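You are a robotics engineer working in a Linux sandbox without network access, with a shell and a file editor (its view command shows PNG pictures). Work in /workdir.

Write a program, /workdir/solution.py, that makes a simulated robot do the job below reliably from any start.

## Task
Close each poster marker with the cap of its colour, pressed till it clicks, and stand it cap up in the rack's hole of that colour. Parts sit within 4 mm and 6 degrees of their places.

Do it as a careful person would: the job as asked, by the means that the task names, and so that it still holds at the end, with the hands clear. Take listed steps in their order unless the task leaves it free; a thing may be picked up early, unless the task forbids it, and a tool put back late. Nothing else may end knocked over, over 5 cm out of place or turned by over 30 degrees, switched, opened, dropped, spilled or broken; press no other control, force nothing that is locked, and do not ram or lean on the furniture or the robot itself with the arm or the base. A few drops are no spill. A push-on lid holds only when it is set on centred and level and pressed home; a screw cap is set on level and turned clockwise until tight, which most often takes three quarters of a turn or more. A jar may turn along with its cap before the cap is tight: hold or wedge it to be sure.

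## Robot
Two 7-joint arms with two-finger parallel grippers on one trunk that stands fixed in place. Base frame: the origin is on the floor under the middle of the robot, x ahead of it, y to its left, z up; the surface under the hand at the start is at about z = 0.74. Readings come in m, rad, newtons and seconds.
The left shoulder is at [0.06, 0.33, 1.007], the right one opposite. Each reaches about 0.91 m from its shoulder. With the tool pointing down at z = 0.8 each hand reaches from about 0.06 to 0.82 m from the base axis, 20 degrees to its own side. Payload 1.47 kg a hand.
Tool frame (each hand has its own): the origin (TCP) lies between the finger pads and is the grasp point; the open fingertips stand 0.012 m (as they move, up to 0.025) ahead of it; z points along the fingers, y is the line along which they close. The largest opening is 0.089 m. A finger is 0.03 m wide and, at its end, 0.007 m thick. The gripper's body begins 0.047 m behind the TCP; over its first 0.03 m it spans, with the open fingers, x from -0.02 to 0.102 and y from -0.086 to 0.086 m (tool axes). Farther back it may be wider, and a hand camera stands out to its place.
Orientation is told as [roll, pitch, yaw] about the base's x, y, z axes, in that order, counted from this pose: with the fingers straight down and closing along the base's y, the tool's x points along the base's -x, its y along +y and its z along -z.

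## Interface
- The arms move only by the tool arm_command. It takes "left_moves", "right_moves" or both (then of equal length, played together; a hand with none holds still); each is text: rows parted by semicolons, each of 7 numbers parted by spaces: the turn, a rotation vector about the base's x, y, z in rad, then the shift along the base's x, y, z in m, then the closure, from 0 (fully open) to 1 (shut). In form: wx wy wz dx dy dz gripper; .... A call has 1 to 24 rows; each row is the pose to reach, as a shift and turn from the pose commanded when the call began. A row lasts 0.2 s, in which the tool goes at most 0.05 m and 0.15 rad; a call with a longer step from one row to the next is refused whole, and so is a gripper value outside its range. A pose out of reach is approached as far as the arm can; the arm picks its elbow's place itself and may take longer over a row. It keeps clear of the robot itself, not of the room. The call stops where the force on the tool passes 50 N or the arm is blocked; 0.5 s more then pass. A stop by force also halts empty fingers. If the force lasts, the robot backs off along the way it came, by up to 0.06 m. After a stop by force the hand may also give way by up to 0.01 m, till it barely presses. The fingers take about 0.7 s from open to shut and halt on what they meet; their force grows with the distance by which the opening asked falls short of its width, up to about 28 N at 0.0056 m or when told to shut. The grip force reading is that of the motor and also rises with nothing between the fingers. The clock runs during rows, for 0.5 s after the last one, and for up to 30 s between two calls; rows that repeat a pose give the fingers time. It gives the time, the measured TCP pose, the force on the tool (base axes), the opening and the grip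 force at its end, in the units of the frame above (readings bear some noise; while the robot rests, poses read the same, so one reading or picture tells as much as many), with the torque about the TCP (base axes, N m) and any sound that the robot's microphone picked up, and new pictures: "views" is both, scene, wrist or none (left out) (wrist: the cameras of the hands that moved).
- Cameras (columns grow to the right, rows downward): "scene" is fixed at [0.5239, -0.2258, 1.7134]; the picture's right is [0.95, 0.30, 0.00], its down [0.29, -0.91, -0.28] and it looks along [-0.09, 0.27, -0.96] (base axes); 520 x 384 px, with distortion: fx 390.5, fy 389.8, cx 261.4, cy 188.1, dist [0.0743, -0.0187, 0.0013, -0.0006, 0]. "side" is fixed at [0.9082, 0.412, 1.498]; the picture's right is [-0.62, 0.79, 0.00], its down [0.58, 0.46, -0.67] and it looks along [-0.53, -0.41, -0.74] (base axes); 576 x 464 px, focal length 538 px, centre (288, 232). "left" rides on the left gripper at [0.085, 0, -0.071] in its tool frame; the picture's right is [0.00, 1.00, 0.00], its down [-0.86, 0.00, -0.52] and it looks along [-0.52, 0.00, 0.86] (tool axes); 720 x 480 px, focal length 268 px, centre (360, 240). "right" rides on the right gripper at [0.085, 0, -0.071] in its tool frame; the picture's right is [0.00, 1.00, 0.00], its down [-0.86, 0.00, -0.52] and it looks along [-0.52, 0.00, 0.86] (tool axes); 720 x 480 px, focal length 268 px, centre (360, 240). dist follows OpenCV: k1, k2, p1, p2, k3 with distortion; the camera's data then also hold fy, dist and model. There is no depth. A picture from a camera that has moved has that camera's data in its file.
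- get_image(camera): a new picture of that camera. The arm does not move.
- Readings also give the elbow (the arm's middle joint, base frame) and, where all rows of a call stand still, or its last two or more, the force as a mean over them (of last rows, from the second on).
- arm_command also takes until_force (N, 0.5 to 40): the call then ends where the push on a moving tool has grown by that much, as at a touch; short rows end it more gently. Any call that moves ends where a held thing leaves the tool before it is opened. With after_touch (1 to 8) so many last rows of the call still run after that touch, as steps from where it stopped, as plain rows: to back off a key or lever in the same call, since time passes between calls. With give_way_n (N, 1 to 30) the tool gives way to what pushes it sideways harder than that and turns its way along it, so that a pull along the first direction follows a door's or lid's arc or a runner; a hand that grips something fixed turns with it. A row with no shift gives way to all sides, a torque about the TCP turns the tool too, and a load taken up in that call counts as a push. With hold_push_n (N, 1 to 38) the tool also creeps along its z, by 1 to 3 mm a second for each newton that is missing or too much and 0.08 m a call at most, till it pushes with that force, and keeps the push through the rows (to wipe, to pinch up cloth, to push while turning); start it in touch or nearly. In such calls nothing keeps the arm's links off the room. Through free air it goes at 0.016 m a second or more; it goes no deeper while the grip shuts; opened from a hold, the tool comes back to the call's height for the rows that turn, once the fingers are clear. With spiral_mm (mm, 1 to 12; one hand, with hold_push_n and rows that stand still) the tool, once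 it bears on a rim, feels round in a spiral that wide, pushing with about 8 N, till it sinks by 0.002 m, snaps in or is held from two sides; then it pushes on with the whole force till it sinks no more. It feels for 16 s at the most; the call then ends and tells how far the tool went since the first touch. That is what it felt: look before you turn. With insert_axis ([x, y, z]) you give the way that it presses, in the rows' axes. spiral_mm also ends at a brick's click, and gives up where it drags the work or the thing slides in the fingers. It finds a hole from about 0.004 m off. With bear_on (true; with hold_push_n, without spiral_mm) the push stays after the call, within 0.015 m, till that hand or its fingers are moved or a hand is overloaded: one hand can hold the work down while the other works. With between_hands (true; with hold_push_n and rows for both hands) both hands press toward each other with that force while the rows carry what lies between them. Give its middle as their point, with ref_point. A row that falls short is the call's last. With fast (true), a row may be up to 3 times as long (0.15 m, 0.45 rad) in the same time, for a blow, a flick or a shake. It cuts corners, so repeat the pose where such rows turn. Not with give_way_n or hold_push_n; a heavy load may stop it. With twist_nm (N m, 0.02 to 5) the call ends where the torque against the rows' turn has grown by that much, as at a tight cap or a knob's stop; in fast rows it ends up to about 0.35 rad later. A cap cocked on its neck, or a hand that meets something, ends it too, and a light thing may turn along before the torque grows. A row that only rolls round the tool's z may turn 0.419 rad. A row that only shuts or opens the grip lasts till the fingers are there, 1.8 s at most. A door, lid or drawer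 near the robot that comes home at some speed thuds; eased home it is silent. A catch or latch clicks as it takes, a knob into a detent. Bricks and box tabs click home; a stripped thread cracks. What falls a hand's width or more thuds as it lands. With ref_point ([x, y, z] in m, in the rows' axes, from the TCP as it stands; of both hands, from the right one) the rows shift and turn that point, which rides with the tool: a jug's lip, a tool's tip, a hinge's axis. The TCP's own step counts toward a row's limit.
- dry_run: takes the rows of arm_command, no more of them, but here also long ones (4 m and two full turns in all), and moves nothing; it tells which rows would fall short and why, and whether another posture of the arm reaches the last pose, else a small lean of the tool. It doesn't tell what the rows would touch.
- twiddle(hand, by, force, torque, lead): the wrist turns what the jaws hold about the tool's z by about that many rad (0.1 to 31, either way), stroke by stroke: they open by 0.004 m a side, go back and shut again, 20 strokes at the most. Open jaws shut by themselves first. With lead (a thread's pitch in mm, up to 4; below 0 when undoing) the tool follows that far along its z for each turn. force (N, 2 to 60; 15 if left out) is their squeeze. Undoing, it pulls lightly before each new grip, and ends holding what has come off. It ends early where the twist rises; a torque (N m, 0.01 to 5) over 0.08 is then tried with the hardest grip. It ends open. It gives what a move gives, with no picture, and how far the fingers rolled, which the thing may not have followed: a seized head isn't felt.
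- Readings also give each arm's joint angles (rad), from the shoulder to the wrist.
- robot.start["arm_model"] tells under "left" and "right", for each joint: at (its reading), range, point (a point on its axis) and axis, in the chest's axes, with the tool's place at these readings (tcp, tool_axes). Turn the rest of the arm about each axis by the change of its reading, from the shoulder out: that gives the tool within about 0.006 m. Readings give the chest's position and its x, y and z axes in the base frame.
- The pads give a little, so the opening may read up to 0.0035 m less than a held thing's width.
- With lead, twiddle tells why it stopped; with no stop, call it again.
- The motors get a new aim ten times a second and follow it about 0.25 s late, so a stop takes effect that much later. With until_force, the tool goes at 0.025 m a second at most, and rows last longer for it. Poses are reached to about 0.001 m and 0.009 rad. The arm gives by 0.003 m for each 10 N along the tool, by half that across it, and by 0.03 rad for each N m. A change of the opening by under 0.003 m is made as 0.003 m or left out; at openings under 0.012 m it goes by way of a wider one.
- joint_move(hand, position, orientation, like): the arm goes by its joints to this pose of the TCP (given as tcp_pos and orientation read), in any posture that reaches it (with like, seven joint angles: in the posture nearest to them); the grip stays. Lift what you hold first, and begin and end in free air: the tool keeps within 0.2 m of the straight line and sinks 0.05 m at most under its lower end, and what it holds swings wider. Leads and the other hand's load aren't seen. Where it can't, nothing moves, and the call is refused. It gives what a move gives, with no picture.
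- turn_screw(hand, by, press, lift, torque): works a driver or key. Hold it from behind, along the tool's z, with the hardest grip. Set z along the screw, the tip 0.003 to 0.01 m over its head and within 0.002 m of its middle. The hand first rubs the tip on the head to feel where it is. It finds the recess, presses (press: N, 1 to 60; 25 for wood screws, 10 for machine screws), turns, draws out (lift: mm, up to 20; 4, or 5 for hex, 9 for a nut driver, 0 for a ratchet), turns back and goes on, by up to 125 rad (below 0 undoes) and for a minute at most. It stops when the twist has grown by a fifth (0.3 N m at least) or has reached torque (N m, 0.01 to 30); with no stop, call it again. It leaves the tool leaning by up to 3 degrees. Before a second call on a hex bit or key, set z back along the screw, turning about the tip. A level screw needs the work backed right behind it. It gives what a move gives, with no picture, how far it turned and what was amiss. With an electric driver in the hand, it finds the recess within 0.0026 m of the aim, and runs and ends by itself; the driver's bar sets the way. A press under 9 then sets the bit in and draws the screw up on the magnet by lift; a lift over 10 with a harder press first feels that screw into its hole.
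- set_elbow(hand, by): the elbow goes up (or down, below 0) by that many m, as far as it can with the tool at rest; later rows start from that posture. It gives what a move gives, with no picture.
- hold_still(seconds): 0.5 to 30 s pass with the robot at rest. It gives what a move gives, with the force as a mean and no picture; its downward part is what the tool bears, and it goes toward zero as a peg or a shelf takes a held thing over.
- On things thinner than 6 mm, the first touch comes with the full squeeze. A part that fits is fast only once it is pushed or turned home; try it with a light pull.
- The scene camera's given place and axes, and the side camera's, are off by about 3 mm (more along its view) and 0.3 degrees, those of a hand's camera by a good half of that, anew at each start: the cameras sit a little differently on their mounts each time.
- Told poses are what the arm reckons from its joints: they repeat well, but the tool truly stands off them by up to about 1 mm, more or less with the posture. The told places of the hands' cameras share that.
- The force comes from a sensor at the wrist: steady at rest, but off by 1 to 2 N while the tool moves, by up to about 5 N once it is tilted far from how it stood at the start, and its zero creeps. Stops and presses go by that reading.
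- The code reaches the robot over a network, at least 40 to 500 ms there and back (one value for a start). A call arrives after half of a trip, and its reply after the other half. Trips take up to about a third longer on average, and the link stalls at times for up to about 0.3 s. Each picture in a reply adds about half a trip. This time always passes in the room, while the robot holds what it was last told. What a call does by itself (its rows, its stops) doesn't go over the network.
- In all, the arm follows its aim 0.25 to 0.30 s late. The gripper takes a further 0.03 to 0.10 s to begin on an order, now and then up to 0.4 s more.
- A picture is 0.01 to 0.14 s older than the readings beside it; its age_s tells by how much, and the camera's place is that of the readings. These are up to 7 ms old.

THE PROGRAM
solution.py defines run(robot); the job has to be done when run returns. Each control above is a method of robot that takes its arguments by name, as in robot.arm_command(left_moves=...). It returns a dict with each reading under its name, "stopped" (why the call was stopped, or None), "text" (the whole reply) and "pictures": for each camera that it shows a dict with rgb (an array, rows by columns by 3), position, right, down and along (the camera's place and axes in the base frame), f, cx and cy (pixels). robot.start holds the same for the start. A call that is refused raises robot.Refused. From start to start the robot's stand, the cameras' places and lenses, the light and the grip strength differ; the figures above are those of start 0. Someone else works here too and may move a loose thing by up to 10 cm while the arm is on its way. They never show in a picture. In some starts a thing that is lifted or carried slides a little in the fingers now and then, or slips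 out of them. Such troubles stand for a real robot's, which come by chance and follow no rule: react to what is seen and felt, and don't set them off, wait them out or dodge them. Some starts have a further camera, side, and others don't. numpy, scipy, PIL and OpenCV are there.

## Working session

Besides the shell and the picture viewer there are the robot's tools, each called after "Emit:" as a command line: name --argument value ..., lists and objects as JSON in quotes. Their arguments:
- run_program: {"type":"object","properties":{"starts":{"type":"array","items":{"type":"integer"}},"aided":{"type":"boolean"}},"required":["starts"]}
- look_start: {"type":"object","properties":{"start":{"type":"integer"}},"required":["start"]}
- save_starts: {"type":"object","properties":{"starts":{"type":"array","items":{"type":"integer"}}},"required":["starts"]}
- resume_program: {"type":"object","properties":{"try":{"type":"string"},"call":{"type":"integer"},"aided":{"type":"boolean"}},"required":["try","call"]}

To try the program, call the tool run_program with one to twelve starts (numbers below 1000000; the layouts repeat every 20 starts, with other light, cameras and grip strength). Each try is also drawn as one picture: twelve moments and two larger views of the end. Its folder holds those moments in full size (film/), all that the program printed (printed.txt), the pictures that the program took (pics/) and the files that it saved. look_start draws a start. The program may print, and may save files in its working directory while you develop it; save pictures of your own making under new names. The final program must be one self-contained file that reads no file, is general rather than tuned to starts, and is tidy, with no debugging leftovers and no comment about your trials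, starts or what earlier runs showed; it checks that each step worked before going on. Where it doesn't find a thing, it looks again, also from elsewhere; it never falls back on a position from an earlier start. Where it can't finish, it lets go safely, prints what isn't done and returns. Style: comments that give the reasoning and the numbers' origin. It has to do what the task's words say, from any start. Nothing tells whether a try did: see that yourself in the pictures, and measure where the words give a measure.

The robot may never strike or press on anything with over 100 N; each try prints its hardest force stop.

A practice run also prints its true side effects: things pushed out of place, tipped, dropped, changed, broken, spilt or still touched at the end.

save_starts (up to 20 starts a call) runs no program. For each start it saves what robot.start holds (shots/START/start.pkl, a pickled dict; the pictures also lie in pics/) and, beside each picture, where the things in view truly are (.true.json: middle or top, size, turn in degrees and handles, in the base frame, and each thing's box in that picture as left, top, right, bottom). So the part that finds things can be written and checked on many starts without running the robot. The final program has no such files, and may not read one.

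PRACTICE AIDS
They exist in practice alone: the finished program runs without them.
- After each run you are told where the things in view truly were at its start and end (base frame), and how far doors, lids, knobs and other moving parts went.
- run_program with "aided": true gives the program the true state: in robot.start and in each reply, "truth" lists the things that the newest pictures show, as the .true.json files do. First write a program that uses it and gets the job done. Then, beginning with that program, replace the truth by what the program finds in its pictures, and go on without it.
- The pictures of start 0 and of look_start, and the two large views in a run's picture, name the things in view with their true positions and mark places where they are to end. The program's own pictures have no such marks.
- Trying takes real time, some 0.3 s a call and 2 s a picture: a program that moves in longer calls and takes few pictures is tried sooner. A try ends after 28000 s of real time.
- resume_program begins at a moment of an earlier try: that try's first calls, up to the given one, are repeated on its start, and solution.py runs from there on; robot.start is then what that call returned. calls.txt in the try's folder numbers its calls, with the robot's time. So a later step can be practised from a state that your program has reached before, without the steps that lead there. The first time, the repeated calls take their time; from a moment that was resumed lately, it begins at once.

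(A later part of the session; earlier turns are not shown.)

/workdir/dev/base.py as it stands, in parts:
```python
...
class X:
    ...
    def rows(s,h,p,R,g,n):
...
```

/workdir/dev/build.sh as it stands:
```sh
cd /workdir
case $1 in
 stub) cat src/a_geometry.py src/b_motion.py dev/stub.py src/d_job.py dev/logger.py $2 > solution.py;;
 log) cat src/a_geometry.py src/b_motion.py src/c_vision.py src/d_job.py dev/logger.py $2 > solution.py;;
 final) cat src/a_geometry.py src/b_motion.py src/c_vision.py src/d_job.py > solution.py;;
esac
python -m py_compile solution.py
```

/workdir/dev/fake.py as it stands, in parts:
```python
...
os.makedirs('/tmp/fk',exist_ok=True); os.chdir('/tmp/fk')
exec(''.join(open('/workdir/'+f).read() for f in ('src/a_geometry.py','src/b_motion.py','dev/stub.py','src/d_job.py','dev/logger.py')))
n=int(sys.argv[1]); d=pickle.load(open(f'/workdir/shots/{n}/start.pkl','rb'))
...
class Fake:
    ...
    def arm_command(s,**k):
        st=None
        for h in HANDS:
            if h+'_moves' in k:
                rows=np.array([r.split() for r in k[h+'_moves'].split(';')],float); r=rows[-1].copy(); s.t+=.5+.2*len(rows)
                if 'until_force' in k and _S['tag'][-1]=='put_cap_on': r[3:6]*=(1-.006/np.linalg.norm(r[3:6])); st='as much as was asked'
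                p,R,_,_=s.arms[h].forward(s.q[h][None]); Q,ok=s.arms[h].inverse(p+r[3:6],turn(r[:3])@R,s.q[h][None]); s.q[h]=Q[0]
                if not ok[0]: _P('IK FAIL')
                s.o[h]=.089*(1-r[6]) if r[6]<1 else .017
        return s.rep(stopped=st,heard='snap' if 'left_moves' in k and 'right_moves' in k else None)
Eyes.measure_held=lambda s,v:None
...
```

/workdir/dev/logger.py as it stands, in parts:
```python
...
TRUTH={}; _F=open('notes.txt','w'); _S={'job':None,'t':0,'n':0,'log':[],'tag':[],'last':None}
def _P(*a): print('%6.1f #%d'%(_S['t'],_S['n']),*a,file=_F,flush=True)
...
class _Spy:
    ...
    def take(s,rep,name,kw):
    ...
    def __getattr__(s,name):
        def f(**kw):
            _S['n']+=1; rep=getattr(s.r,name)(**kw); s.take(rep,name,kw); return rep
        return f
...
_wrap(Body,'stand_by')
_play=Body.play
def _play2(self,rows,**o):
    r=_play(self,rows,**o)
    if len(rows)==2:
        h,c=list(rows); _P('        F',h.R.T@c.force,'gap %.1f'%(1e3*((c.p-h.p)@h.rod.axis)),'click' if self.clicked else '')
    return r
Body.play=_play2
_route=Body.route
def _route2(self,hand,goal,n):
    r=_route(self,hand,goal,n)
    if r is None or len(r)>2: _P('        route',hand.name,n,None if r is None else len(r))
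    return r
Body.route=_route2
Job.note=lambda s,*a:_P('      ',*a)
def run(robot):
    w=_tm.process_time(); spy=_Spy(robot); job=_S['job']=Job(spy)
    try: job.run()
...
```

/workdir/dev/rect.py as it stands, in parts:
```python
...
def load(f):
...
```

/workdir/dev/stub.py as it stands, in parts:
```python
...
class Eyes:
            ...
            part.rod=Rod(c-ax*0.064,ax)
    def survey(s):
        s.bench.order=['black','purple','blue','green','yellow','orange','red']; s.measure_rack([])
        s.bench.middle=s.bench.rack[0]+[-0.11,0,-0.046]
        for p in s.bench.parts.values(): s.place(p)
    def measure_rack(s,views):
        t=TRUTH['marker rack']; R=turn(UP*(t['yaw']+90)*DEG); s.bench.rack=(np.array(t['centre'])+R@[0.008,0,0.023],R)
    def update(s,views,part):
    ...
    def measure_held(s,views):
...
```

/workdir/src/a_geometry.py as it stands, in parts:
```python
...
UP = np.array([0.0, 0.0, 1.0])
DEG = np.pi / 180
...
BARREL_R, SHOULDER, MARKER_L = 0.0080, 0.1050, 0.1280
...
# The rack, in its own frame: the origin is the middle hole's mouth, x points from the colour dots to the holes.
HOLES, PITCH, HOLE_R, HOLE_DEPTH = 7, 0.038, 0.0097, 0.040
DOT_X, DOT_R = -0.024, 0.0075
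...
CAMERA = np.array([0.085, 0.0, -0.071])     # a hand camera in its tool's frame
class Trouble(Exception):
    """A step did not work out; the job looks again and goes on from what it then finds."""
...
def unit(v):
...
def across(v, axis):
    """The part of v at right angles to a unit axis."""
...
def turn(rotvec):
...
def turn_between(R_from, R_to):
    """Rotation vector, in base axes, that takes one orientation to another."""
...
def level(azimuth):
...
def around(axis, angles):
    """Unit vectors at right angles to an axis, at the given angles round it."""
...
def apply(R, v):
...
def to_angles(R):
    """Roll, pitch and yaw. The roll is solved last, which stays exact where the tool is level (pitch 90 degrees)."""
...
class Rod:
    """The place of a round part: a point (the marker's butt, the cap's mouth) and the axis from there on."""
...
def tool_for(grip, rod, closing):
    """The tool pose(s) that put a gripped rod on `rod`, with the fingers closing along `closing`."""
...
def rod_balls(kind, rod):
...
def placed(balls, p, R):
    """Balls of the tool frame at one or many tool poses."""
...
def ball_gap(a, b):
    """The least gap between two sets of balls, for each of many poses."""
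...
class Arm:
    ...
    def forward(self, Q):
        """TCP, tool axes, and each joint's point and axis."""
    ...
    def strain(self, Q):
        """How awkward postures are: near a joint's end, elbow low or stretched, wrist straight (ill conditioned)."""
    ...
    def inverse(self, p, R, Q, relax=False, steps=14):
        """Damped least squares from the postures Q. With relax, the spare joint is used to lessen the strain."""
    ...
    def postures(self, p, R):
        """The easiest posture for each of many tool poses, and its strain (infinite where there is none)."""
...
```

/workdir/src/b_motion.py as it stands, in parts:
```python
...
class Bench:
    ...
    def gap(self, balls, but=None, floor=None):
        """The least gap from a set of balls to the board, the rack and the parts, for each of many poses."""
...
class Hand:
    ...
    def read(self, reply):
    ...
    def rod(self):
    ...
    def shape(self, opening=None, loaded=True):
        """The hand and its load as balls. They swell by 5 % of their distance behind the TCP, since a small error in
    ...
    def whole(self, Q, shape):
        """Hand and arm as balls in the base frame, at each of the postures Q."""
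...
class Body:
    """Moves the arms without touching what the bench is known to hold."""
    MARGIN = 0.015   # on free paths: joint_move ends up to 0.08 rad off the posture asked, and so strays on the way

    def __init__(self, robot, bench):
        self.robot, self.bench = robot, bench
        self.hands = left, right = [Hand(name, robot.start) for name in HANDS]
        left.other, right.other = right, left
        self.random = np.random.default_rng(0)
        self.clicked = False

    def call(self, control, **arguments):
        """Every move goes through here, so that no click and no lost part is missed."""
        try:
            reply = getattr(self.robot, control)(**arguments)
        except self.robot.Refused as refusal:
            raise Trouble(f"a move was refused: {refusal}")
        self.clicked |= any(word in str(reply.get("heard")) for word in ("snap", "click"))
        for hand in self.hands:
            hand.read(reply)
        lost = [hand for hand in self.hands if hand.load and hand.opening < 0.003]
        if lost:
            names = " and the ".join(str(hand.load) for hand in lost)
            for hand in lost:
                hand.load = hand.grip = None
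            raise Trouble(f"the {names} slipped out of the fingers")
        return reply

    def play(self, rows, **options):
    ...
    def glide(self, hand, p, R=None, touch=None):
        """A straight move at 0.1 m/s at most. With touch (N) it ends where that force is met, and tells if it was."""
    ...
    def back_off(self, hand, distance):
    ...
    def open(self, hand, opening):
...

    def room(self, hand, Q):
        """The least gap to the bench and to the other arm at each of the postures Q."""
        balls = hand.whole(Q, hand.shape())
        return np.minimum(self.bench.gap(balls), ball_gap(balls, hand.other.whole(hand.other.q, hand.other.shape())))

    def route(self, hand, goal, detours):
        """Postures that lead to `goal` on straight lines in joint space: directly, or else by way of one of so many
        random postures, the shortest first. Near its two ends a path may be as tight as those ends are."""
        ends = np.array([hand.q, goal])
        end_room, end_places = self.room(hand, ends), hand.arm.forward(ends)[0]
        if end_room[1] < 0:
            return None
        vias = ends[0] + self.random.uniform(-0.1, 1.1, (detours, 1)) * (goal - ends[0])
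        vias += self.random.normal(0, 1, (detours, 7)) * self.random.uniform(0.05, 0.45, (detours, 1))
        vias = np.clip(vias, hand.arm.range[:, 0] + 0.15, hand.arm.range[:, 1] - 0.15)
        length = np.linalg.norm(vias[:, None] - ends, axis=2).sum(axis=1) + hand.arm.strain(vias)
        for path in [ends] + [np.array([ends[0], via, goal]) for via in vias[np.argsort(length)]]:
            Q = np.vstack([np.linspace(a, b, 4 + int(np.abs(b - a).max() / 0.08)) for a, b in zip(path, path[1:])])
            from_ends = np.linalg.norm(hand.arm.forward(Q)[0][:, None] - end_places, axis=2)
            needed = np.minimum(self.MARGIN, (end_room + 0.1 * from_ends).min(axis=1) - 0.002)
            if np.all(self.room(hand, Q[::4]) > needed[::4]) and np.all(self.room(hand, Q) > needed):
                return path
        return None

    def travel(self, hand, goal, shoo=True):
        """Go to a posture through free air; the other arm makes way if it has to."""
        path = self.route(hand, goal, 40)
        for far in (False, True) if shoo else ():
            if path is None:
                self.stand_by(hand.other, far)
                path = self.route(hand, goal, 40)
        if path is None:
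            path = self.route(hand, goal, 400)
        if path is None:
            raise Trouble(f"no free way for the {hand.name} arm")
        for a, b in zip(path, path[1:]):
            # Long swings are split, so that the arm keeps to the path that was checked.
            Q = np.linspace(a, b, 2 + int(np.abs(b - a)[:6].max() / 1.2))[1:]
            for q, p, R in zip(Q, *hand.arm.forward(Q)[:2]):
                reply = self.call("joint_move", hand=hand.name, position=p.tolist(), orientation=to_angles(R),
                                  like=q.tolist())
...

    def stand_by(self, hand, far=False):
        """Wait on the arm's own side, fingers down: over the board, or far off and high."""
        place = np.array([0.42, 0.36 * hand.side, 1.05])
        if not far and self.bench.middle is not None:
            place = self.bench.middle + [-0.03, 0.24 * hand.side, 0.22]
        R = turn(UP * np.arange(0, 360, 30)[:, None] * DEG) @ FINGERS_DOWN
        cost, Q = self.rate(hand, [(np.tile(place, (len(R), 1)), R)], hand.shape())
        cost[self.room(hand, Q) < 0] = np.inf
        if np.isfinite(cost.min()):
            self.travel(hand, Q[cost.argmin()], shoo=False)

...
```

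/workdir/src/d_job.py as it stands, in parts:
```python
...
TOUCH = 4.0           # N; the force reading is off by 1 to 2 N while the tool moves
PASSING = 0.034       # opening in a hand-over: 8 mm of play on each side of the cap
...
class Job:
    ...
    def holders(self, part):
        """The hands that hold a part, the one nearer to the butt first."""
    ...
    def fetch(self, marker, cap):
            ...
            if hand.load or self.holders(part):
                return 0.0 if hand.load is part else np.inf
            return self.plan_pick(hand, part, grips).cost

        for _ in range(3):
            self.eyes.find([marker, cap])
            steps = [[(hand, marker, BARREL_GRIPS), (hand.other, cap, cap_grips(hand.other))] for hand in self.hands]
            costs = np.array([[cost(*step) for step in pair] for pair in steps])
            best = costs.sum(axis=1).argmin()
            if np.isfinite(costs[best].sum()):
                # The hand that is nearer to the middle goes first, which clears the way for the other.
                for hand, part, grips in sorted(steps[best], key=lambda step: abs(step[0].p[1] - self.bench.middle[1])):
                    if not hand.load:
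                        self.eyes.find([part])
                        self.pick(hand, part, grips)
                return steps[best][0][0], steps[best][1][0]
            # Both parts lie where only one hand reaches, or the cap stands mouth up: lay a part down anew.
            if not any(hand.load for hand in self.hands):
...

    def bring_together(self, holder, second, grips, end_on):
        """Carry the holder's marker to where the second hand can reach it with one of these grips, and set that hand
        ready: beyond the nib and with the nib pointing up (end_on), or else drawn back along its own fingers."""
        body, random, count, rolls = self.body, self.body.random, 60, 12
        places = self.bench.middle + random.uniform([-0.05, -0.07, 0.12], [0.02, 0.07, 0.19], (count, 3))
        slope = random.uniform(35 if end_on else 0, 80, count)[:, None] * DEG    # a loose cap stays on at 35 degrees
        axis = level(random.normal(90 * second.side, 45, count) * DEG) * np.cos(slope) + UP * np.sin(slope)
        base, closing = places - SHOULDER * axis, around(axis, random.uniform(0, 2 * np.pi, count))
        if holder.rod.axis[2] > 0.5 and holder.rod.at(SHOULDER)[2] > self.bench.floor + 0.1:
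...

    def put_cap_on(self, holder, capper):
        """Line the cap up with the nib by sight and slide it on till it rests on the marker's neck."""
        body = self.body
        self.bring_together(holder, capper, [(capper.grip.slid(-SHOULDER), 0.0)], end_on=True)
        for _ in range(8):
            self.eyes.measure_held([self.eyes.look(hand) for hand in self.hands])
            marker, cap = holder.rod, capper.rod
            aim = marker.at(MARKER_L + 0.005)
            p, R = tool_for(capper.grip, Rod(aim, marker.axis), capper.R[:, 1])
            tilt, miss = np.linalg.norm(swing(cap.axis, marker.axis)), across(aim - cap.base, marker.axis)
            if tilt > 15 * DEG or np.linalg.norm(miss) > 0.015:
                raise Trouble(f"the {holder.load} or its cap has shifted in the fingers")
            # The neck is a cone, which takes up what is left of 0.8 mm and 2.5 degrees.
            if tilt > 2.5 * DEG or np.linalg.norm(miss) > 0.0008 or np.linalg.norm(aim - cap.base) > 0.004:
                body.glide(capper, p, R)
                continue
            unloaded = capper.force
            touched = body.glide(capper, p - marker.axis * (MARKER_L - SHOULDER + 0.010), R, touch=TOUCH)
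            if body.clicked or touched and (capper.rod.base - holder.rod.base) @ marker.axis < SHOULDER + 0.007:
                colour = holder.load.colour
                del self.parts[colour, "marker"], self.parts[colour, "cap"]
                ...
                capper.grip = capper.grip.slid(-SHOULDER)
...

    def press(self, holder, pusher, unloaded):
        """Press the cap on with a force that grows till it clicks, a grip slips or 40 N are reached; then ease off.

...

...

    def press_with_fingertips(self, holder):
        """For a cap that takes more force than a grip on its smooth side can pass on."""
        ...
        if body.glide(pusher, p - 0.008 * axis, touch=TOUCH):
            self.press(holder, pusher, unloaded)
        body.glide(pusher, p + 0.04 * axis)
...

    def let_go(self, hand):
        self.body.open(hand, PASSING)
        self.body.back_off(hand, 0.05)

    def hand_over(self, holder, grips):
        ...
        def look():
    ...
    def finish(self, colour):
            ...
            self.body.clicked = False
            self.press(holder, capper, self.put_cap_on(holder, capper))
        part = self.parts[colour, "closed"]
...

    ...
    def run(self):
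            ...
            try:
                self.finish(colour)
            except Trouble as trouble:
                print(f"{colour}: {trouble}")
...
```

```bash
cd /workdir
python - <<'E'
s=open('src/a_geometry.py').read()
s=s.replace("0.0097, 0.040","0.0097, 0.034")
open('src/a_geometry.py','w').write(s)

s=open('src/b_motion.py').read()
a=s.index("    def room(self"); b=s.index("    def stand_by(")
s=s[:a]+'''    def room(self, hand, Q):
        """The least gaps to the bench and to the other arm (two columns) at each of the postures Q."""
        balls = hand.whole(Q, hand.shape())
        return np.c_[self.bench.gap(balls), ball_gap(balls, hand.other.whole(hand.other.q, hand.other.shape()))]

    def route(self, hand, goal, detours):
        """Postures that lead to `goal` on straight lines in joint space: directly, by rising or drawing back first,
        or by way of one of so many random postures. Near its two ends a path may be as tight as those ends are."""
        ends = np.array([hand.q, goal])
        end_room, (end_p, end_R, _, _) = self.room(hand, ends), hand.arm.forward(ends)
        vias = ends[0] + self.random.uniform(-0.1, 1.1, (detours, 1)) * (goal - ends[0])
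        vias += self.random.normal(0, 1, (detours, 7)) * self.random.uniform(0.05, 0.45, (detours, 1))
        vias = np.clip(vias, hand.arm.range[:, 0] + 0.15, hand.arm.range[:, 1] - 0.15)
        vias = vias[np.argsort(np.linalg.norm(vias[:, None] - ends, axis=2).sum(axis=1) + hand.arm.strain(vias))]
        paths = [ends]
        for shift in (0.05 * UP, -0.06 * end_R[:, :, 2], 0.12 * UP):
            (first, last), solved = hand.arm.inverse(end_p + shift, end_R, ends)
            if solved.all():
                paths += [[ends[0], first, goal], [ends[0], last, goal], [ends[0], first, last, goal]]
        for path in paths + [[ends[0], via, goal] for via in vias]:
            Q = np.vstack([np.linspace(a, b, 4 + int(np.abs(b - a).max() / 0.08)) for a, b in zip(path, path[1:])])
            from_ends = np.linalg.norm(hand.arm.forward(Q)[0][:, None] - end_p, axis=2)
            needed = np.minimum(self.MARGINS, (end_room + 0.25 * from_ends[:, :, None]).min(axis=1) - 0.002)
            if np.all(self.room(hand, Q[::4]) > needed[::4]) and np.all(self.room(hand, Q) > needed):
                return path
        return None

    def travel(self, hand, goal, shoo=True):
        """Go to a posture through free air. With shoo, the other arm makes way if it has to."""
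        path = None
        for far in (False, True) if shoo else ():
            if self.room(hand, goal)[0, 1] > self.MARGINS[1] and (path := self.route(hand, goal, 20)) is not None:
                break
            self.stand_by(hand.other, far)
        if path is None and (self.room(hand, goal).min() < 0 or (path := self.route(hand, goal, 400)) is None):
            raise Trouble(f"no free way for the {hand.name} arm")
        for a, b in zip(path, path[1:]):
            # Long swings are split, so that the arm keeps to the path that was checked.
            for q in np.linspace(a, b, 2 + int(np.abs(b - a)[:6].max() / 1.2))[1:]:
                self.swing_to(hand, q)

    def swing_to(self, hand, q):
        """One straight leg in joint space. joint_move won't pass as near the other arm as rows will, so where it
        refuses, the tool is led along the same path by rows."""
        Q = np.linspace(hand.q, q, 2 + int(np.abs(q - hand.q).sum() / 0.06))[1:]
        p, R = hand.arm.forward(Q)[:2]
        try:
            stopped = self.call("joint_move", hand=hand.name, position=p[-1].tolist(), orientation=to_angles(R[-1]),
                                like=q.tolist())["stopped"]
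        except self.robot.Refused:
            for k in range(0, len(Q), 24):
                if stopped := self.play({hand: np.c_[turn_between(hand.R, R[k:k + 24]), p[k:k + 24] - hand.p]})["stopped"]:
                    break
        if stopped or np.linalg.norm(hand.p - p[-1]) > 0.01:
            raise Trouble(f"the {hand.name} arm fell short: {stopped or 'out of reach'}")

'''+s[b:]
s=s.replace("    MARGIN = 0.015   # on free paths: joint_move ends up to 0.08 rad off the posture asked, and so strays on the way\n",
"    # Gaps kept on free paths, to the bench and to the other arm: joint_move ends up to 0.08 rad off the posture asked,\n    # and so strays on the way, and it wants a few centimetres between the arms.\n    MARGINS = np.array([0.015, 0.05])\n")
s=s.replace('''        try:
            reply = getattr(self.robot, control)(**arguments)
        except self.robot.Refused as refusal:
            raise Trouble(f"a move was refused: {refusal}")
''','''        reply = getattr(self.robot, control)(**arguments)
''')
s=s.replace("cost[self.room(hand, Q) < 0] = np.inf","cost[self.room(hand, Q).min(axis=1) < 0.01] = np.inf")
s=s.replace("        if np.isfinite(cost.min()):\n            self.travel","        if np.isfinite(cost.min()) and np.linalg.norm(hand.p - place) > 0.02:\n            self.travel")
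open('src/b_motion.py','w').write(s)

s=open('src/d_job.py').read()
a=s.index("    def bring_together("); b=s.index("    def put_cap_on(")
s=s[:a]+'''    def bring_together(self, holder, second, grips, to_press):
        """Carry the holder's marker to where the second hand can reach it with one of these grips, and set that hand
        ready. For a press the marker is set on the board, nib up, and the hand waits beyond the nib: the board then
        bears a force that would make the marker slide in the fingers. Else the hand waits drawn back."""
        body, random, count, rolls = self.body, self.body.random, 100, 12
        # Steeper than 62 degrees, the butt needs a friction of only 0.5 to stay where it is on the board.
        slope = random.uniform(62 if to_press else 0, 82, (count, 1)) * DEG
        axis = level(random.normal(90 * second.side, 45, count) * DEG) * np.cos(slope) + UP * np.sin(slope)
        base = self.bench.middle + random.uniform([-0.10, -0.09, 0.004], [0.04, 0.09, 0.004], (count, 3))
        if not to_press:
            base += random.uniform(0.12, 0.17, (count, 1)) * UP - SHOULDER * axis * [0.5, 0.5, 1]
        closing = around(axis, random.uniform(0, 2 * np.pi, count))
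        may_stay = holder.rod.axis[2] > 0.85 and holder.rod.base[2] < self.bench.floor + 0.008
        if may_stay:
            base[0], axis[0], closing[0] = holder.rod.base, holder.rod.axis, holder.R[:, 1]
        rods = Rod(np.repeat(base, rolls, axis=0), np.repeat(axis, rolls, axis=0))
        spin = rods.axis * np.tile(np.arange(rolls) * 2 * np.pi / rolls, count)[:, None]
        closing = apply(turn(spin), np.repeat(closing, rolls, axis=0))

        def rate(hand, grip, shape, begin):
            p, R = tool_for(grip, rods, closing)
            back = p - 0.06 * R[:, :, 2]
            stations = [(p, R), (back, R), (back if begin is None else p + begin, R)]
            cost, Q = body.rate(hand, stations, shape, floor=self.bench.floor - 0.005)
            sight = unit(across(p + apply(R, CAMERA) - rods.base, rods.axis)).reshape(count, rolls, 3)
            return cost.reshape(count, rolls), sight, Q, stations

        hand_shape = holder.shape(PASSING, loaded=False)
        held_shape = np.vstack([hand_shape, rod_balls("closed", holder.grip)])
        cost, sight, Q, stations = rate(holder, holder.grip, held_shape, 0.025 * UP * to_press)
        if may_stay:
            cost[0, 0], Q[0] = -0.5, holder.q
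        options = []
        for grip, penalty in grips:
            cost2, sight2, Q2, stations2 = rate(second, grip, hand_shape, 0.05 * rods.axis if to_press else None)
            # Each camera is blind to depth, so they should look at the marker from sides that are at right angles.
            total = cost[:, :, None] + cost2[:, None, :] + penalty + 1.5 * (sight @ np.swapaxes(sight2, 1, 2)) ** 2
            options += [(total[n, i, j], n * rolls + i, n * rolls + j, grip, Q2, stations2)
                        for n, i, j in np.argwhere(total < 4)]
        for _, i, j, grip, Q2, stations2 in sorted(options, key=lambda option: option[0])[:1500]:
            p, R = stations[0][0][i], stations[0][1][i]
            one = np.vstack([placed(held_shape, p, R), holder.whole(Q[i], hand_shape)[0, len(hand_shape):]])
            two = np.vstack([placed(hand_shape, p[j], R[j]) for p, R in stations2] + [*second.whole(Q2[j], hand_shape)])
            if ball_gap(one, two) > 0.004:
                break
        else:
            raise Trouble(f"no place where both hands can reach the {holder.load}")
        if not (may_stay and i == 0):
            body.travel(holder, Q[i])
            if to_press and not body.glide(holder, p - 0.015 * UP, R, touch=TOUCH):
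                body.glide(holder, p + 0.025 * UP)
                self.eyes.measure_held([self.eyes.look(holder)])
                raise Trouble(f"the {holder.load} didn't meet the board")
        body.travel(second, Q2[j], shoo=False)
        return grip

'''+s[b:]
s=s.replace("end_on=","to_press=")
a=s.index("    def press(self"); b=s.index("    def press_with_fingertips(")
s=s[:a]+'''    def press(self, pusher, unloaded):
        """Press the cap on with a force that grows till it clicks, the grip slips or 42 N are reached; then ease off.

        The arm is a spring. Measured: a tool gives 0.4 mm/N along its fingers, and 0.87 mm/N and 0.0025 rad/N across
        them. Each step forestalls that bending, undoes what is left of it, and yields to any force from the side."""
        body, part, axis = self.body, pusher.other.load, pusher.other.rod.axis
        p, R = pusher.p, pusher.R
        lever = np.cross(axis, R[:, 2])

        def lean(more):
            shift = 0.0005 * across(pusher.force - unloaded, axis) - axis * more * (0.0004 + 0.00047 * lever @ lever)
            bend = np.clip(turn_between(pusher.R, R) + 0.0025 * more * lever, -0.08, 0.08)
            return body.play({pusher: [np.r_[bend, shift]] * 2})["stopped"]

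        def push():
            return (pusher.force - unloaded) @ axis

        for _ in range(24):
            if body.clicked or (p - pusher.p) @ axis > 0.008 or push() > 42 or lean(3.0):
                break
        for _ in range(6):
            if push() > 2.5:
                lean(-min(push(), 14))
        part.fast = body.clicked

'''+s[b:]
s=s.replace("self.press(holder, pusher, unloaded)","self.press(pusher, unloaded)").replace("self.press(holder, capper, self.put_cap_on(holder, capper))","self.press(capper, self.put_cap_on(holder, capper))")
s=s.replace("            best = costs.sum(axis=1).argmin()\n","""            # Arms that reach across each other have to take turns.
            apart = np.diff([(self.holders(part)[0].p if part.rod is None else part.rod.base)[1] for part in (cap, marker)])
            best = (costs.sum(axis=1) + [hand.side * apart[0] < 0 for hand in self.hands]).argmin()
""")
s=s.replace("            except Trouble as trouble:","            except (Trouble, self.body.robot.Refused) as trouble:")
open('src/d_job.py','w').write(s)

s=open('dev/logger.py').read()
a=s.index("_play=Body.play"); b=s.index("_route=Body.route")
s=s[:a]+'''_play=Body.play
def _play2(self,rows,**o):
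    r=_play(self,rows,**o)
    if _S['tag'] and _S['tag'][-1]=='press':
        c=list(rows)[0]; h=c.other; a=h.rod.axis; _P('        F %.1f lat %.1f hold %.1f %.1f'%(c.force@a,np.linalg.norm(across(c.force,a)),h.force@a,np.linalg.norm(across(h.force,a))),'pos %.1f %.1f'%(1e3*(c.p@a),1e3*(h.p@a)),'click' if self.clicked else '')
    return r
Body.play=_play2
_glide=Body.glide
def _glide2(self,hand,p,*a,**k):
    try: return _glide(self,hand,p,*a,**k)
    except Trouble as e:
        if 'short' in str(e): _P('SHORT',hand.p-p,hand.q,_S['last']['text'][:200].replace('\\n','|'))
        raise
Body.glide=_glide2
'''+s[b:]
s=s.replace("            _S['n']+=1; rep=getattr(s.r,name)(**kw); s.take(rep,name,kw); return rep","""            try: rep=getattr(s.r,name)(**kw)
            except s.Refused as e:
                _P('   REFUSED',name,e,[h.q for h in _S['job'].hands],np.array(kw.get('like',0))); raise
            _S['n']+=1; s.take(rep,name,kw); return rep""")
open('dev/logger.py','w').write(s)
s=open('dev/fake.py').read()
s=s.replace("heard='snap' if 'left_moves' in k and 'right_moves' in k else None","heard='snap' if _S['tag'] and _S['tag'][-1]=='press' else None")
s=s.replace("                p,R,_,_=s.arms[h].forward(s.q[h][None]); Q,ok","                if 'until_force' in k and _S['tag'][-1]=='bring_together': r[3:6]*=(1-.015/np.linalg.norm(r[3:6])); st='as much as was asked'\n                p,R,_,_=s.arms[h].forward(s.q[h][None]); Q,ok")
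open('dev/fake.py','w').write(s)
E
for i in 1 2 0; do python dev/fake.py $i | cut -c1-200 | grep "together \[\|picked\|TROUB\|END\|finish\|FAIL\|Error\|line\|hand_over\|None"; done
```

```text
   0.0 #0  finish red
   9.9 #8       picked at 55.0 ang 90 open 0.017 q [ 0.118  0.517 -0.215  1.762  0.138  0.877 -0.157]
  16.8 #15       picked at 18.5 ang -25 open 0.017 q [ 0.829  0.56  -0.147  1.765 -0.416  0.524 -2.093]
  27.3 #21       together [ 0.616 -0.146  0.853] [-0.053  0.314  0.948] [ 0.003  0.859 -0.173  1.6    1.312  1.532 -2.518] [ 0.786  0.502 -0.09   1.687 -0.195  0.414 -2.117]
  30.4 #28     arm_command heard snap stopped None
  40.8 #40  finish orange
  51.7 #48       picked at 55.0 ang 90 open 0.017 q [ 0.482  0.644 -0.141  1.546  0.103  0.959  0.31 ]
  63.7 #59       picked at 18.5 ang -25 open 0.017 q [ 0.538  0.744 -0.169  1.358 -0.302  1.239 -1.04 ]
  74.1 #64       together [ 0.575 -0.047  0.854] [-0.177 -0.205  0.963] [ 0.268  1.12  -0.099  1.154  1.275  1.636 -2.39 ] [ 0.436  0.434 -0.162  1.593  0.537  1.273  0.507]
  77.2 #71     arm_command heard snap stopped None
  79.2 #73         route right 20 None
  95.5 #86  finish yellow
 105.0 #93       picked at 55.0 ang 90 open 0.017 q [ 0.267  0.521 -0.187  1.753  0.121  0.879  0.028]
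 112.1 #100       picked at 18.6 ang -35 open 0.017 q [ 0.708  0.641 -0.055  1.647 -0.821  0.63  -1.586]
 122.9 #106       together [ 0.595 -0.13   0.85 ] [-0.078  0.38   0.922] [ 0.03   0.94  -0.165  1.397  1.108  1.649 -2.405] [ 0.768  0.42  -0.034  1.816 -0.808  0.427 -1.284]
 126.0 #113     arm_command heard snap stopped None
 139.1 #126  finish green
 149.5 #134       picked at 55.0 ang 90 open 0.017 q [ 0.366  0.557 -0.166  1.692  0.112  0.902  0.155]
 160.5 #144       picked at 18.5 ang -25 open 0.017 q [ 0.557  0.79  -0.149  1.246 -0.141  1.473 -0.575]
 170.6 #151       together [ 0.587 -0.167  0.852] [ 0.025 -0.324  0.946] [ 0.622  1.045  0.141  1.861 -0.033 -1.076 -0.338] [ 0.332  0.608 -0.161  1.264  0.16   1.598 -0.679]
 173.7 #158     arm_command heard snap stopped None
 185.0 #170  finish blue
 198.3 #181       picked at 55.0 ang 90 open 0.017 q [ 0.535  0.707 -0.129  1.439  0.1    1.002  0.383]
 207.3 #189       picked at 18.5 ang -25 open 0.017 q [ 0.514  0.6   -0.169  1.582 -0.27   1.24  -0.824]
 215.6 #193       together [ 0.577 -0.121  0.85 ] [-0.187 -0.323  0.928] [ 0.376  1.185 -0.082  0.974  1.227  1.53  -2.195] [ 0.279  0.373 -0.192  1.724  0.64   1.296  0.262]
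 218.7 #200     arm_command heard snap stopped None
 220.7 #202         route right 20 None
 233.0 #213  finish purple
 239.9 #220       picked at 55.0 ang 90 open 0.017 q [ 0.611  0.628 -0.705  1.748  0.488  0.948  2.85 ]
 246.4 #227       picked at 17.0 ang 0 open 0.017 q [ 0.634  0.632 -0.113  1.518  0.08   0.995 -2.381]
 258.6 #234       together [0.606 0.006 0.846] [0.222 0.406 0.887] [ 0.945  0.9   -0.189  2.176  0.577 -1.094 -0.267] [ 0.407  0.688 -0.151  1.245  0.578  1.367 -1.169]
 261.7 #241     arm_command heard snap stopped None
 263.7 #243   hand_over right
 269.2 #246       together [0.606 0.006 0.846] [0.222 0.406 0.887] [ 0.945  0.9   -0.189  2.176  0.577 -1.094 -0.267] [ 0.22   0.531 -0.185  1.933  1.545  1.291  1.075]
 274.3 #253         route left 20 None
 274.3 #253         route right 400 None
 274.3 #253 TROUBLE no free way for the right arm
 274.3 #253  finish purple
 274.3 #253         route left 20 None
 274.3 #253         route right 400 None
 274.3 #253 TROUBLE no free way for the right arm
 274.3 #253  finish purple
 274.3 #253         route left 20 None
 274.3 #253         route right 400 None
 274.3 #253 TROUBLE no free way for the right arm
 274.3 #253  finish purple
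 274.3 #253         route left 20 None
 274.3 #253         route right 400 None
 274.3 #253 TROUBLE no free way for the right arm
 274.3 #253  finish black
 291.5 #267       picked at 55.0 ang 90 open 0.017 q [ 0.031  0.615  0.331  1.627 -0.234  0.94  -2.697]
 301.4 #275       picked at 18.1 ang -15 open 0.017 q [ 0.558  0.521 -0.157  1.773 -0.144  0.656 -2.344]
 311.3 #282       together [ 0.592 -0.052  0.85 ] [ 0.007 -0.372  0.928] [ 0.297  0.978 -0.108  1.359  1.304  1.459 -2.211] [ 0.469  0.202 -0.072  2.018  0.328  0.605 -2.614]
 314.4 #289     arm_command heard snap stopped None
 325.4 #301  finish purple
 333.6 #309       picked at 45.0 ang 90 open 0.017 q [ 0.158  0.495 -0.207  1.796  0.164  0.87  -1.811]
 333.6 #309   hand_over right
 338.9 #312       together [ 0.556 -0.083  0.904] [-0.546  0.75   0.374] [ 0.326  0.512 -0.136  1.555  0.431  1.279 -2.167] [ 0.233  0.921 -0.125  1.257  1.32   1.788 -0.332]
 362.9 #335 END cpu 38 {'red': 0, 'orange': 0, 'yellow': 0, 'green': 0, 'blue': 0, 'purple': 4, 'black': 0}
   0.0 #0  finish black
   7.1 #7       picked at 18.5 ang -25 open 0.017 q [ 0.761  0.728 -0.118  1.513 -0.199  0.513 -2.561]
  15.8 #15       picked at 55.0 ang 90 open 0.017 q [ 0.559  0.632 -0.711  1.746  0.494  0.95   2.789]
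  29.6 #21       together [0.642 0.06  0.852] [ 0.052 -0.318  0.947] [ 0.099  1.045 -0.133  1.272  1.293  1.59  -2.232] [ 0.664  0.472 -0.109  1.664  0.038  0.579 -2.301]
  32.7 #28     arm_command heard snap stopped None
  42.8 #40  finish purple
  55.2 #51       picked at 18.5 ang -25 open 0.017 q [ 0.385  0.785 -0.166  1.244 -0.001  1.54  -0.281]
  62.0 #58       picked at 55.0 ang 90 open 0.017 q [ 0.15   0.638  0.254  1.572 -0.184  0.955 -2.679]
  72.8 #65       together [0.596 0.202 0.851] [0.135 0.337 0.932] [ 0.924  1.045 -0.042  1.744  0.353 -0.913 -0.294] [ 0.269  0.736 -0.167  1.065  0.138  1.736 -0.891]
  75.9 #72     arm_command heard snap stopped None
  87.2 #84  finish blue
  87.9 #85         route right 20 None
  99.8 #95       picked at 18.6 ang -35 open 0.017 q [ 0.514  0.522 -0.16   1.809  0.958  0.818  1.272]
 108.8 #102       picked at 55.0 ang 90 open 0.017 q [ 0.28   0.524 -0.185  1.747  0.119  0.882  0.044]
 120.1 #109       together [0.634 0.005 0.85 ] [ 0.371 -0.076  0.926] [ 0.724  0.849 -0.157  2.191  0.136 -1.068  0.2  ] [ 0.399  0.68  -0.148  1.311  0.792  1.175  2.077]
 123.2 #116     arm_command heard snap stopped None
 125.2 #118         route left 400 None
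 125.2 #118 TROUBLE no free way for the left arm
 125.2 #118  finish blue
 144.5 #132  finish green
 152.0 #139       picked at 18.6 ang -35 open 0.017 q [ 0.949  0.821 -0.154  1.298 -0.555  1.132 -1.247]
 158.8 #146       picked at 55.0 ang 90 open 0.017 q [ 0.074  0.527 -0.222  1.748  0.144  0.883 -0.211]
 168.6 #152       together [0.642 0.14  0.854] [ 0.201 -0.204  0.958] [-0.04   1.09  -0.151  1.284  1.322  1.754 -2.199] [ 0.782  0.743 -0.115  1.193 -0.152  0.858 -2.121]
 171.7 #159     arm_command heard snap stopped None
 181.5 #171  finish yellow
 192.4 #179       picked at 55.0 ang 90 open 0.017 q [ 0.525  0.692 -0.132  1.464  0.1    0.992  0.368]
 203.3 #189       picked at 18.1 ang -15 open 0.017 q [ 0.413  0.822 -0.16   1.174 -0.006  1.383 -0.494]
 212.2 #195       together [0.623 0.132 0.846] [0.089 0.453 0.887] [ 0.639  0.95   0.066  1.919  0.073 -0.935 -0.396] [ 0.258  0.669 -0.151  1.223  0.385  1.498 -0.873]
 215.3 #202     arm_command heard snap stopped None
 225.7 #213  finish orange
 237.8 #223       picked at 17.0 ang 0 open 0.017 q [ 0.613  0.909 -0.116  1.045  0.098  1.192 -0.28 ]
 246.7 #230       picked at 55.0 ang 90 open 0.017 q [ 0.214  0.514 -0.198  1.765  0.126  0.875 -0.04 ]
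 257.3 #237       together [0.646 0.054 0.853] [ 0.035 -0.312  0.949] [ 0.138  0.918 -0.138  1.499  1.421  1.429 -2.348] [ 0.518  0.734 -0.106  1.138  0.402  1.193  0.369]
 260.4 #244     arm_command heard snap stopped None
 262.4 #246   hand_over left
 268.7 #250       together [0.646 0.054 0.853] [ 0.035 -0.312  0.949] [ 0.138  0.918 -0.138  1.499  1.421  1.429 -2.348] [ 0.812  0.342 -0.098  2.029 -1.888  0.528 -0.484]
 286.5 #269  finish red
 297.9 #279       picked at 55.0 ang 90 open 0.017 q [ 0.404  0.578 -0.158  1.656  0.109  0.916  0.205]
 304.9 #286       picked at 18.5 ang -25 open 0.017 q [ 0.498  0.329 -0.052  2.077 -0.655  0.581 -1.641]
 315.3 #292       together [0.587 0.051 0.854] [0.032 0.273 0.961] [ 0.283  0.998 -0.104  1.389  1.389  1.514 -2.279] [ 0.609  0.161 -0.138  2.086 -0.077  0.497 -2.242]
 318.4 #299     arm_command heard snap stopped None
 333.8 #314 END cpu 30 {'red': 0, 'orange': 0, 'yellow': 0, 'green': 0, 'blue': 1, 'purple': 0, 'black': 0}
   0.0 #0  finish green
   7.2 #7       picked at 18.1 ang -15 open 0.017 q [ 0.755  0.235 -0.094  2.179 -0.338  0.596 -1.945]
  16.8 #14       picked at 55.0 ang 90 open 0.017 q [ 0.281  0.225 -0.217  2.196  0.073  0.726  0.014]
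  26.8 #20       together [0.505 0.051 0.854] [-0.047 -0.281  0.959] [ 0.182  0.864 -0.148  1.612  1.139  1.684 -2.482] [ 0.796  0.149 -0.094  2.059 -0.083  0.623 -1.843]
  29.9 #27     arm_command heard snap stopped None
  31.9 #29         route right 20 None
  43.3 #41  finish yellow
  54.1 #49       picked at 55.0 ang 90 open 0.017 q [ 0.481  0.295 -0.16   2.095  0.068  0.757  0.279]
  60.9 #56       picked at 18.1 ang -15 open 0.017 q [ 0.67   0.304 -0.131  2.093 -0.274  0.583 -2.115]
  71.0 #62       together [ 0.53  -0.021  0.855] [-0.027  0.224  0.974] [ 0.194  1.053 -0.124  1.311  1.161  1.807 -2.379] [ 0.753  0.201 -0.106  1.952 -0.095  0.75  -1.814]
  74.1 #69     arm_command heard snap stopped None
  76.1 #71         route left 20 None
  86.8 #82  finish blue
  97.7 #90       picked at 55.0 ang 90 open 0.017 q [ 0.494  0.303 -0.157  2.082  0.068  0.761  0.295]
 105.3 #97       picked at 18.1 ang -15 open 0.017 q [ 0.702  0.23  -0.122  2.144 -0.324  0.812 -1.282]
 114.0 #102       together [0.539 0.058 0.853] [-0.115 -0.28   0.953] [ 0.154  0.939 -0.145  1.452  1.126  1.701 -2.474] [ 0.787  0.211 -0.1    2.008 -0.154  0.564 -1.797]
 117.1 #109     arm_command heard snap stopped None
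 119.1 #111         route right 20 None
 129.7 #122  finish orange
 137.6 #129       picked at 18.1 ang -15 open 0.017 q [ 0.7    0.469 -0.129  1.78  -0.228  0.992 -1.115]
 147.2 #136       picked at 55.0 ang 90 open 0.017 q [ 0.427  0.266 -0.176  2.138  0.068  0.743  0.206]
 156.7 #142       together [ 0.526 -0.118  0.848] [ 0.324 -0.284  0.903] [ 0.935  0.777 -0.056  2.254  0.274 -1.01  -0.035] [ 0.371  0.656 -0.145  1.232  0.266  1.721 -0.786]
 159.8 #149     arm_command heard snap stopped None
 172.0 #161  finish purple
 184.1 #171       picked at 18.1 ang -15 open 0.017 q [ 0.616  0.167 -0.229  2.255  0.458  0.673  1.609]
 191.2 #178       picked at 56.1 ang 75 open 0.017 q [ 0.008  0.135  0.223  2.403 -0.25   0.362 -2.693]
 201.2 #184       together [0.527 0.063 0.856] [0.063 0.181 0.981] [ 0.713  0.741  0.022  2.364  0.095 -1.111 -0.131] [ 0.498  0.152 -0.173  2.008  0.569  0.935  1.735]
 204.3 #191     arm_command heard snap stopped None
 218.4 #203  finish red
 219.1 #204         route right 20 None
 230.9 #213       picked at 55.0 ang 90 open 0.017 q [ 0.328  0.232 -0.204  2.186  0.07   0.729  0.077]
 237.5 #220       picked at 17.0 ang 0 open 0.017 q [ 0.701  0.322 -0.108  2.003  0.047  0.818 -2.314]
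 246.3 #225       together [ 0.508 -0.022  0.852] [0.016 0.337 0.941] [ 0.235  0.772 -0.142  1.757  1.24   1.536 -2.427] [ 0.663  0.209 -0.149  1.948  0.444  0.876 -2.52 ]
 249.4 #232     arm_command heard snap stopped None
 251.4 #234         route left 20 None
 262.5 #246  finish black
 272.4 #255       picked at 55.0 ang 90 open 0.017 q [-0.094  0.243  0.262  2.175 -0.093  0.733 -2.912]
 279.0 #262       picked at 17.0 ang 0 open 0.017 q [ 0.686  0.52  -0.105  1.7    0.065  0.925 -2.324]
 288.4 #269       together [0.511 0.029 0.853] [ 0.121 -0.28   0.952] [ 0.212  0.766 -0.145  1.832  1.331  1.554 -2.423] [ 0.644  0.339 -0.143  1.731  0.406  1.078 -2.543]
 291.5 #276     arm_command heard snap stopped None
 293.5 #278         route right 20 None
 307.3 #291 END cpu 28 {'red': 0, 'orange': 0, 'yellow': 0, 'green': 0, 'blue': 0, 'purple': 0, 'black': 0}
```

```bash
cd /workdir; python - <<'E'
s=open('src/b_motion.py').read()
a=s.index("    def route(self"); b=s.index("    def swing_to(")
s=s[:a]+'''    def route(self, hand, goal, thorough):
        """Postures that lead to `goal` on straight lines in joint space: directly, by rising or drawing back first,
        or by way of a random posture. Near its two ends a path may be as tight as those ends are. A thorough search
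        tries more detours, and then narrower margins."""
        ends, count = np.array([hand.q, goal]), 200 if thorough else 20
        end_room, (end_p, end_R, _, _) = self.room(hand, ends), hand.arm.forward(ends)
        vias = ends[0] + self.random.uniform(-0.1, 1.1, (count, 1)) * (goal - ends[0])
        vias += self.random.normal(0, 1, (count, 7)) * self.random.uniform(0.05, 0.45, (count, 1))
        vias = np.clip(vias, hand.arm.range[:, 0] + 0.15, hand.arm.range[:, 1] - 0.15)
        vias = vias[np.argsort(np.linalg.norm(vias[:, None] - ends, axis=2).sum(axis=1) + hand.arm.strain(vias))]
        paths = [ends]
        for shift in (0.05 * UP, -0.06 * end_R[:, :, 2], 0.12 * UP, 0.08 * (UP - end_R[:, :, 2])):
            (first, last), solved = hand.arm.inverse(end_p + shift, end_R, ends)
            paths += [path for path, fine in (([ends[0], first, goal], solved[0]), ([ends[0], last, goal], solved[1]),
                                              ([ends[0], first, last, goal], solved.all())) if fine]
        paths += [[ends[0], via, goal] for via in vias]
        for share in (1.0, 0.3) if thorough else (1.0,):
            for path in paths if end_room[1].min() > 0 else ():
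                Q = np.vstack([np.linspace(a, b, 4 + int(np.abs(b - a).max() / 0.08)) for a, b in zip(path, path[1:])])
                from_ends = np.linalg.norm(hand.arm.forward(Q)[0][:, None] - end_p, axis=2)[:, :, None]
                needed = np.minimum(share * self.MARGINS, (end_room + share * 0.25 * from_ends).min(axis=1) - 0.002)
                if np.all(self.room(hand, Q[::4]) > needed[::4]) and np.all(self.room(hand, Q) > needed):
                    return path
        return None

    def travel(self, hand, goal, shoo=True):
        """Go to a posture through free air. With shoo, the other arm makes way if it has to."""
        for far in (False, True) if shoo else ():
            if self.room(hand, goal)[0, 1] > self.MARGINS[1] and self.follow(hand, self.route(hand, goal, False)):
                return
            self.stand_by(hand.other, far)
        if not self.follow(hand, self.route(hand, goal, True)):
            raise Trouble(f"no free way for the {hand.name} arm")

    def follow(self, hand, path):
        if path is None:
            return False
        for a, b in zip(path, path[1:]):
            # Long swings are split, so that the arm keeps to the path that was checked.
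            for q in np.linspace(a, b, 2 + int(np.abs(b - a)[:6].max() / 1.2))[1:]:
                self.swing_to(hand, q)
        return True

'''+s[b:]
s=s.replace("            self.travel(hand, Q[cost.argmin()], shoo=False)","            self.follow(hand, self.route(hand, Q[cost.argmin()], True))")
open('src/b_motion.py','w').write(s)
s=open('src/d_job.py').read()
s=s.replace('''        self.body.open(hand, PASSING)
        self.body.back_off(hand, 0.05)
''','''        self.body.open(hand, PASSING)
        self.body.back_off(hand, 0.06)
''')
open('src/d_job.py','w').write(s)
E
sed -i 's/R@\[0.008,0,0.023\]/R@[0.0062,0,0.023]/' dev/stub.py
(for i in 1 2 3 ; do python dev/fake.py $i | cut -c1-200 | grep "TROUB\|END\|FAIL\|Error\|line\|hand_over\|True None"; done); sh dev/build.sh stub
```

```text
 260.1 #240   hand_over right
 330.0 #308 END cpu 30 {'red': 0, 'orange': 0, 'yellow': 0, 'green': 0, 'blue': 0, 'purple': 0, 'black': 0}
 253.8 #240   hand_over left
 332.5 #310 END cpu 30 {'red': 0, 'orange': 0, 'yellow': 0, 'green': 0, 'blue': 0, 'purple': 0, 'black': 0}Traceback (most recent call last):
  File "/workdir/dev/fake.py", line 38, in <module>
    run(Fake())
    ~~~^^^^^^^^
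  File "<string>", line 1100, in run
  File "<string>", line 1006, in run
  File "<string>", line 519, in survey
  File "<string>", line 523, in measure_rack
KeyError: 'marker rack'
```

```bash
cd /workdir; python - <<'E'
import json,glob
tr={}
for f in glob.glob('shots/0/**/*.true.json',recursive=True):
    j=json.load(open(f)); j=j if isinstance(j,list) else j.get('things',j)
    for t in j: tr[t['name']]={k:t[k] for k in('name','centre','yaw','tilt')}
s=open('dev/stub.py').read()
s=s.replace("    def survey(s):\n","    def survey(s):\n        n=next(k for k in TRUTH if k in _T0); sh=np.array(TRUTH[n]['centre'])-_T0[n]['centre']\n        for k,t in _T0.items(): TRUTH.setdefault(k,dict(t,centre=list(np.array(t['centre'])+sh)))\n")
s+="_T0=%r\n"%tr
open('dev/stub.py','w').write(s)
E
python dev/fake.py 3 | cut -c1-200 | grep "TROUB\|END\|FAIL\|Error\|line\|hand_over\|True None"; sh dev/build.sh stub
```

```text
 149.8 #143 TROUBLE no place where both hands can reach the black marker
 149.8 #143 TROUBLE no place where both hands can reach the black marker
 149.8 #143 TROUBLE no place where both hands can reach the black marker
 149.8 #143 TROUBLE no place where both hands can reach the black marker
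 365.6 #334 END cpu 41 {'red': 0, 'orange': 0, 'yellow': 0, 'green': 0, 'blue': 0, 'purple': 0, 'black': 4}
```

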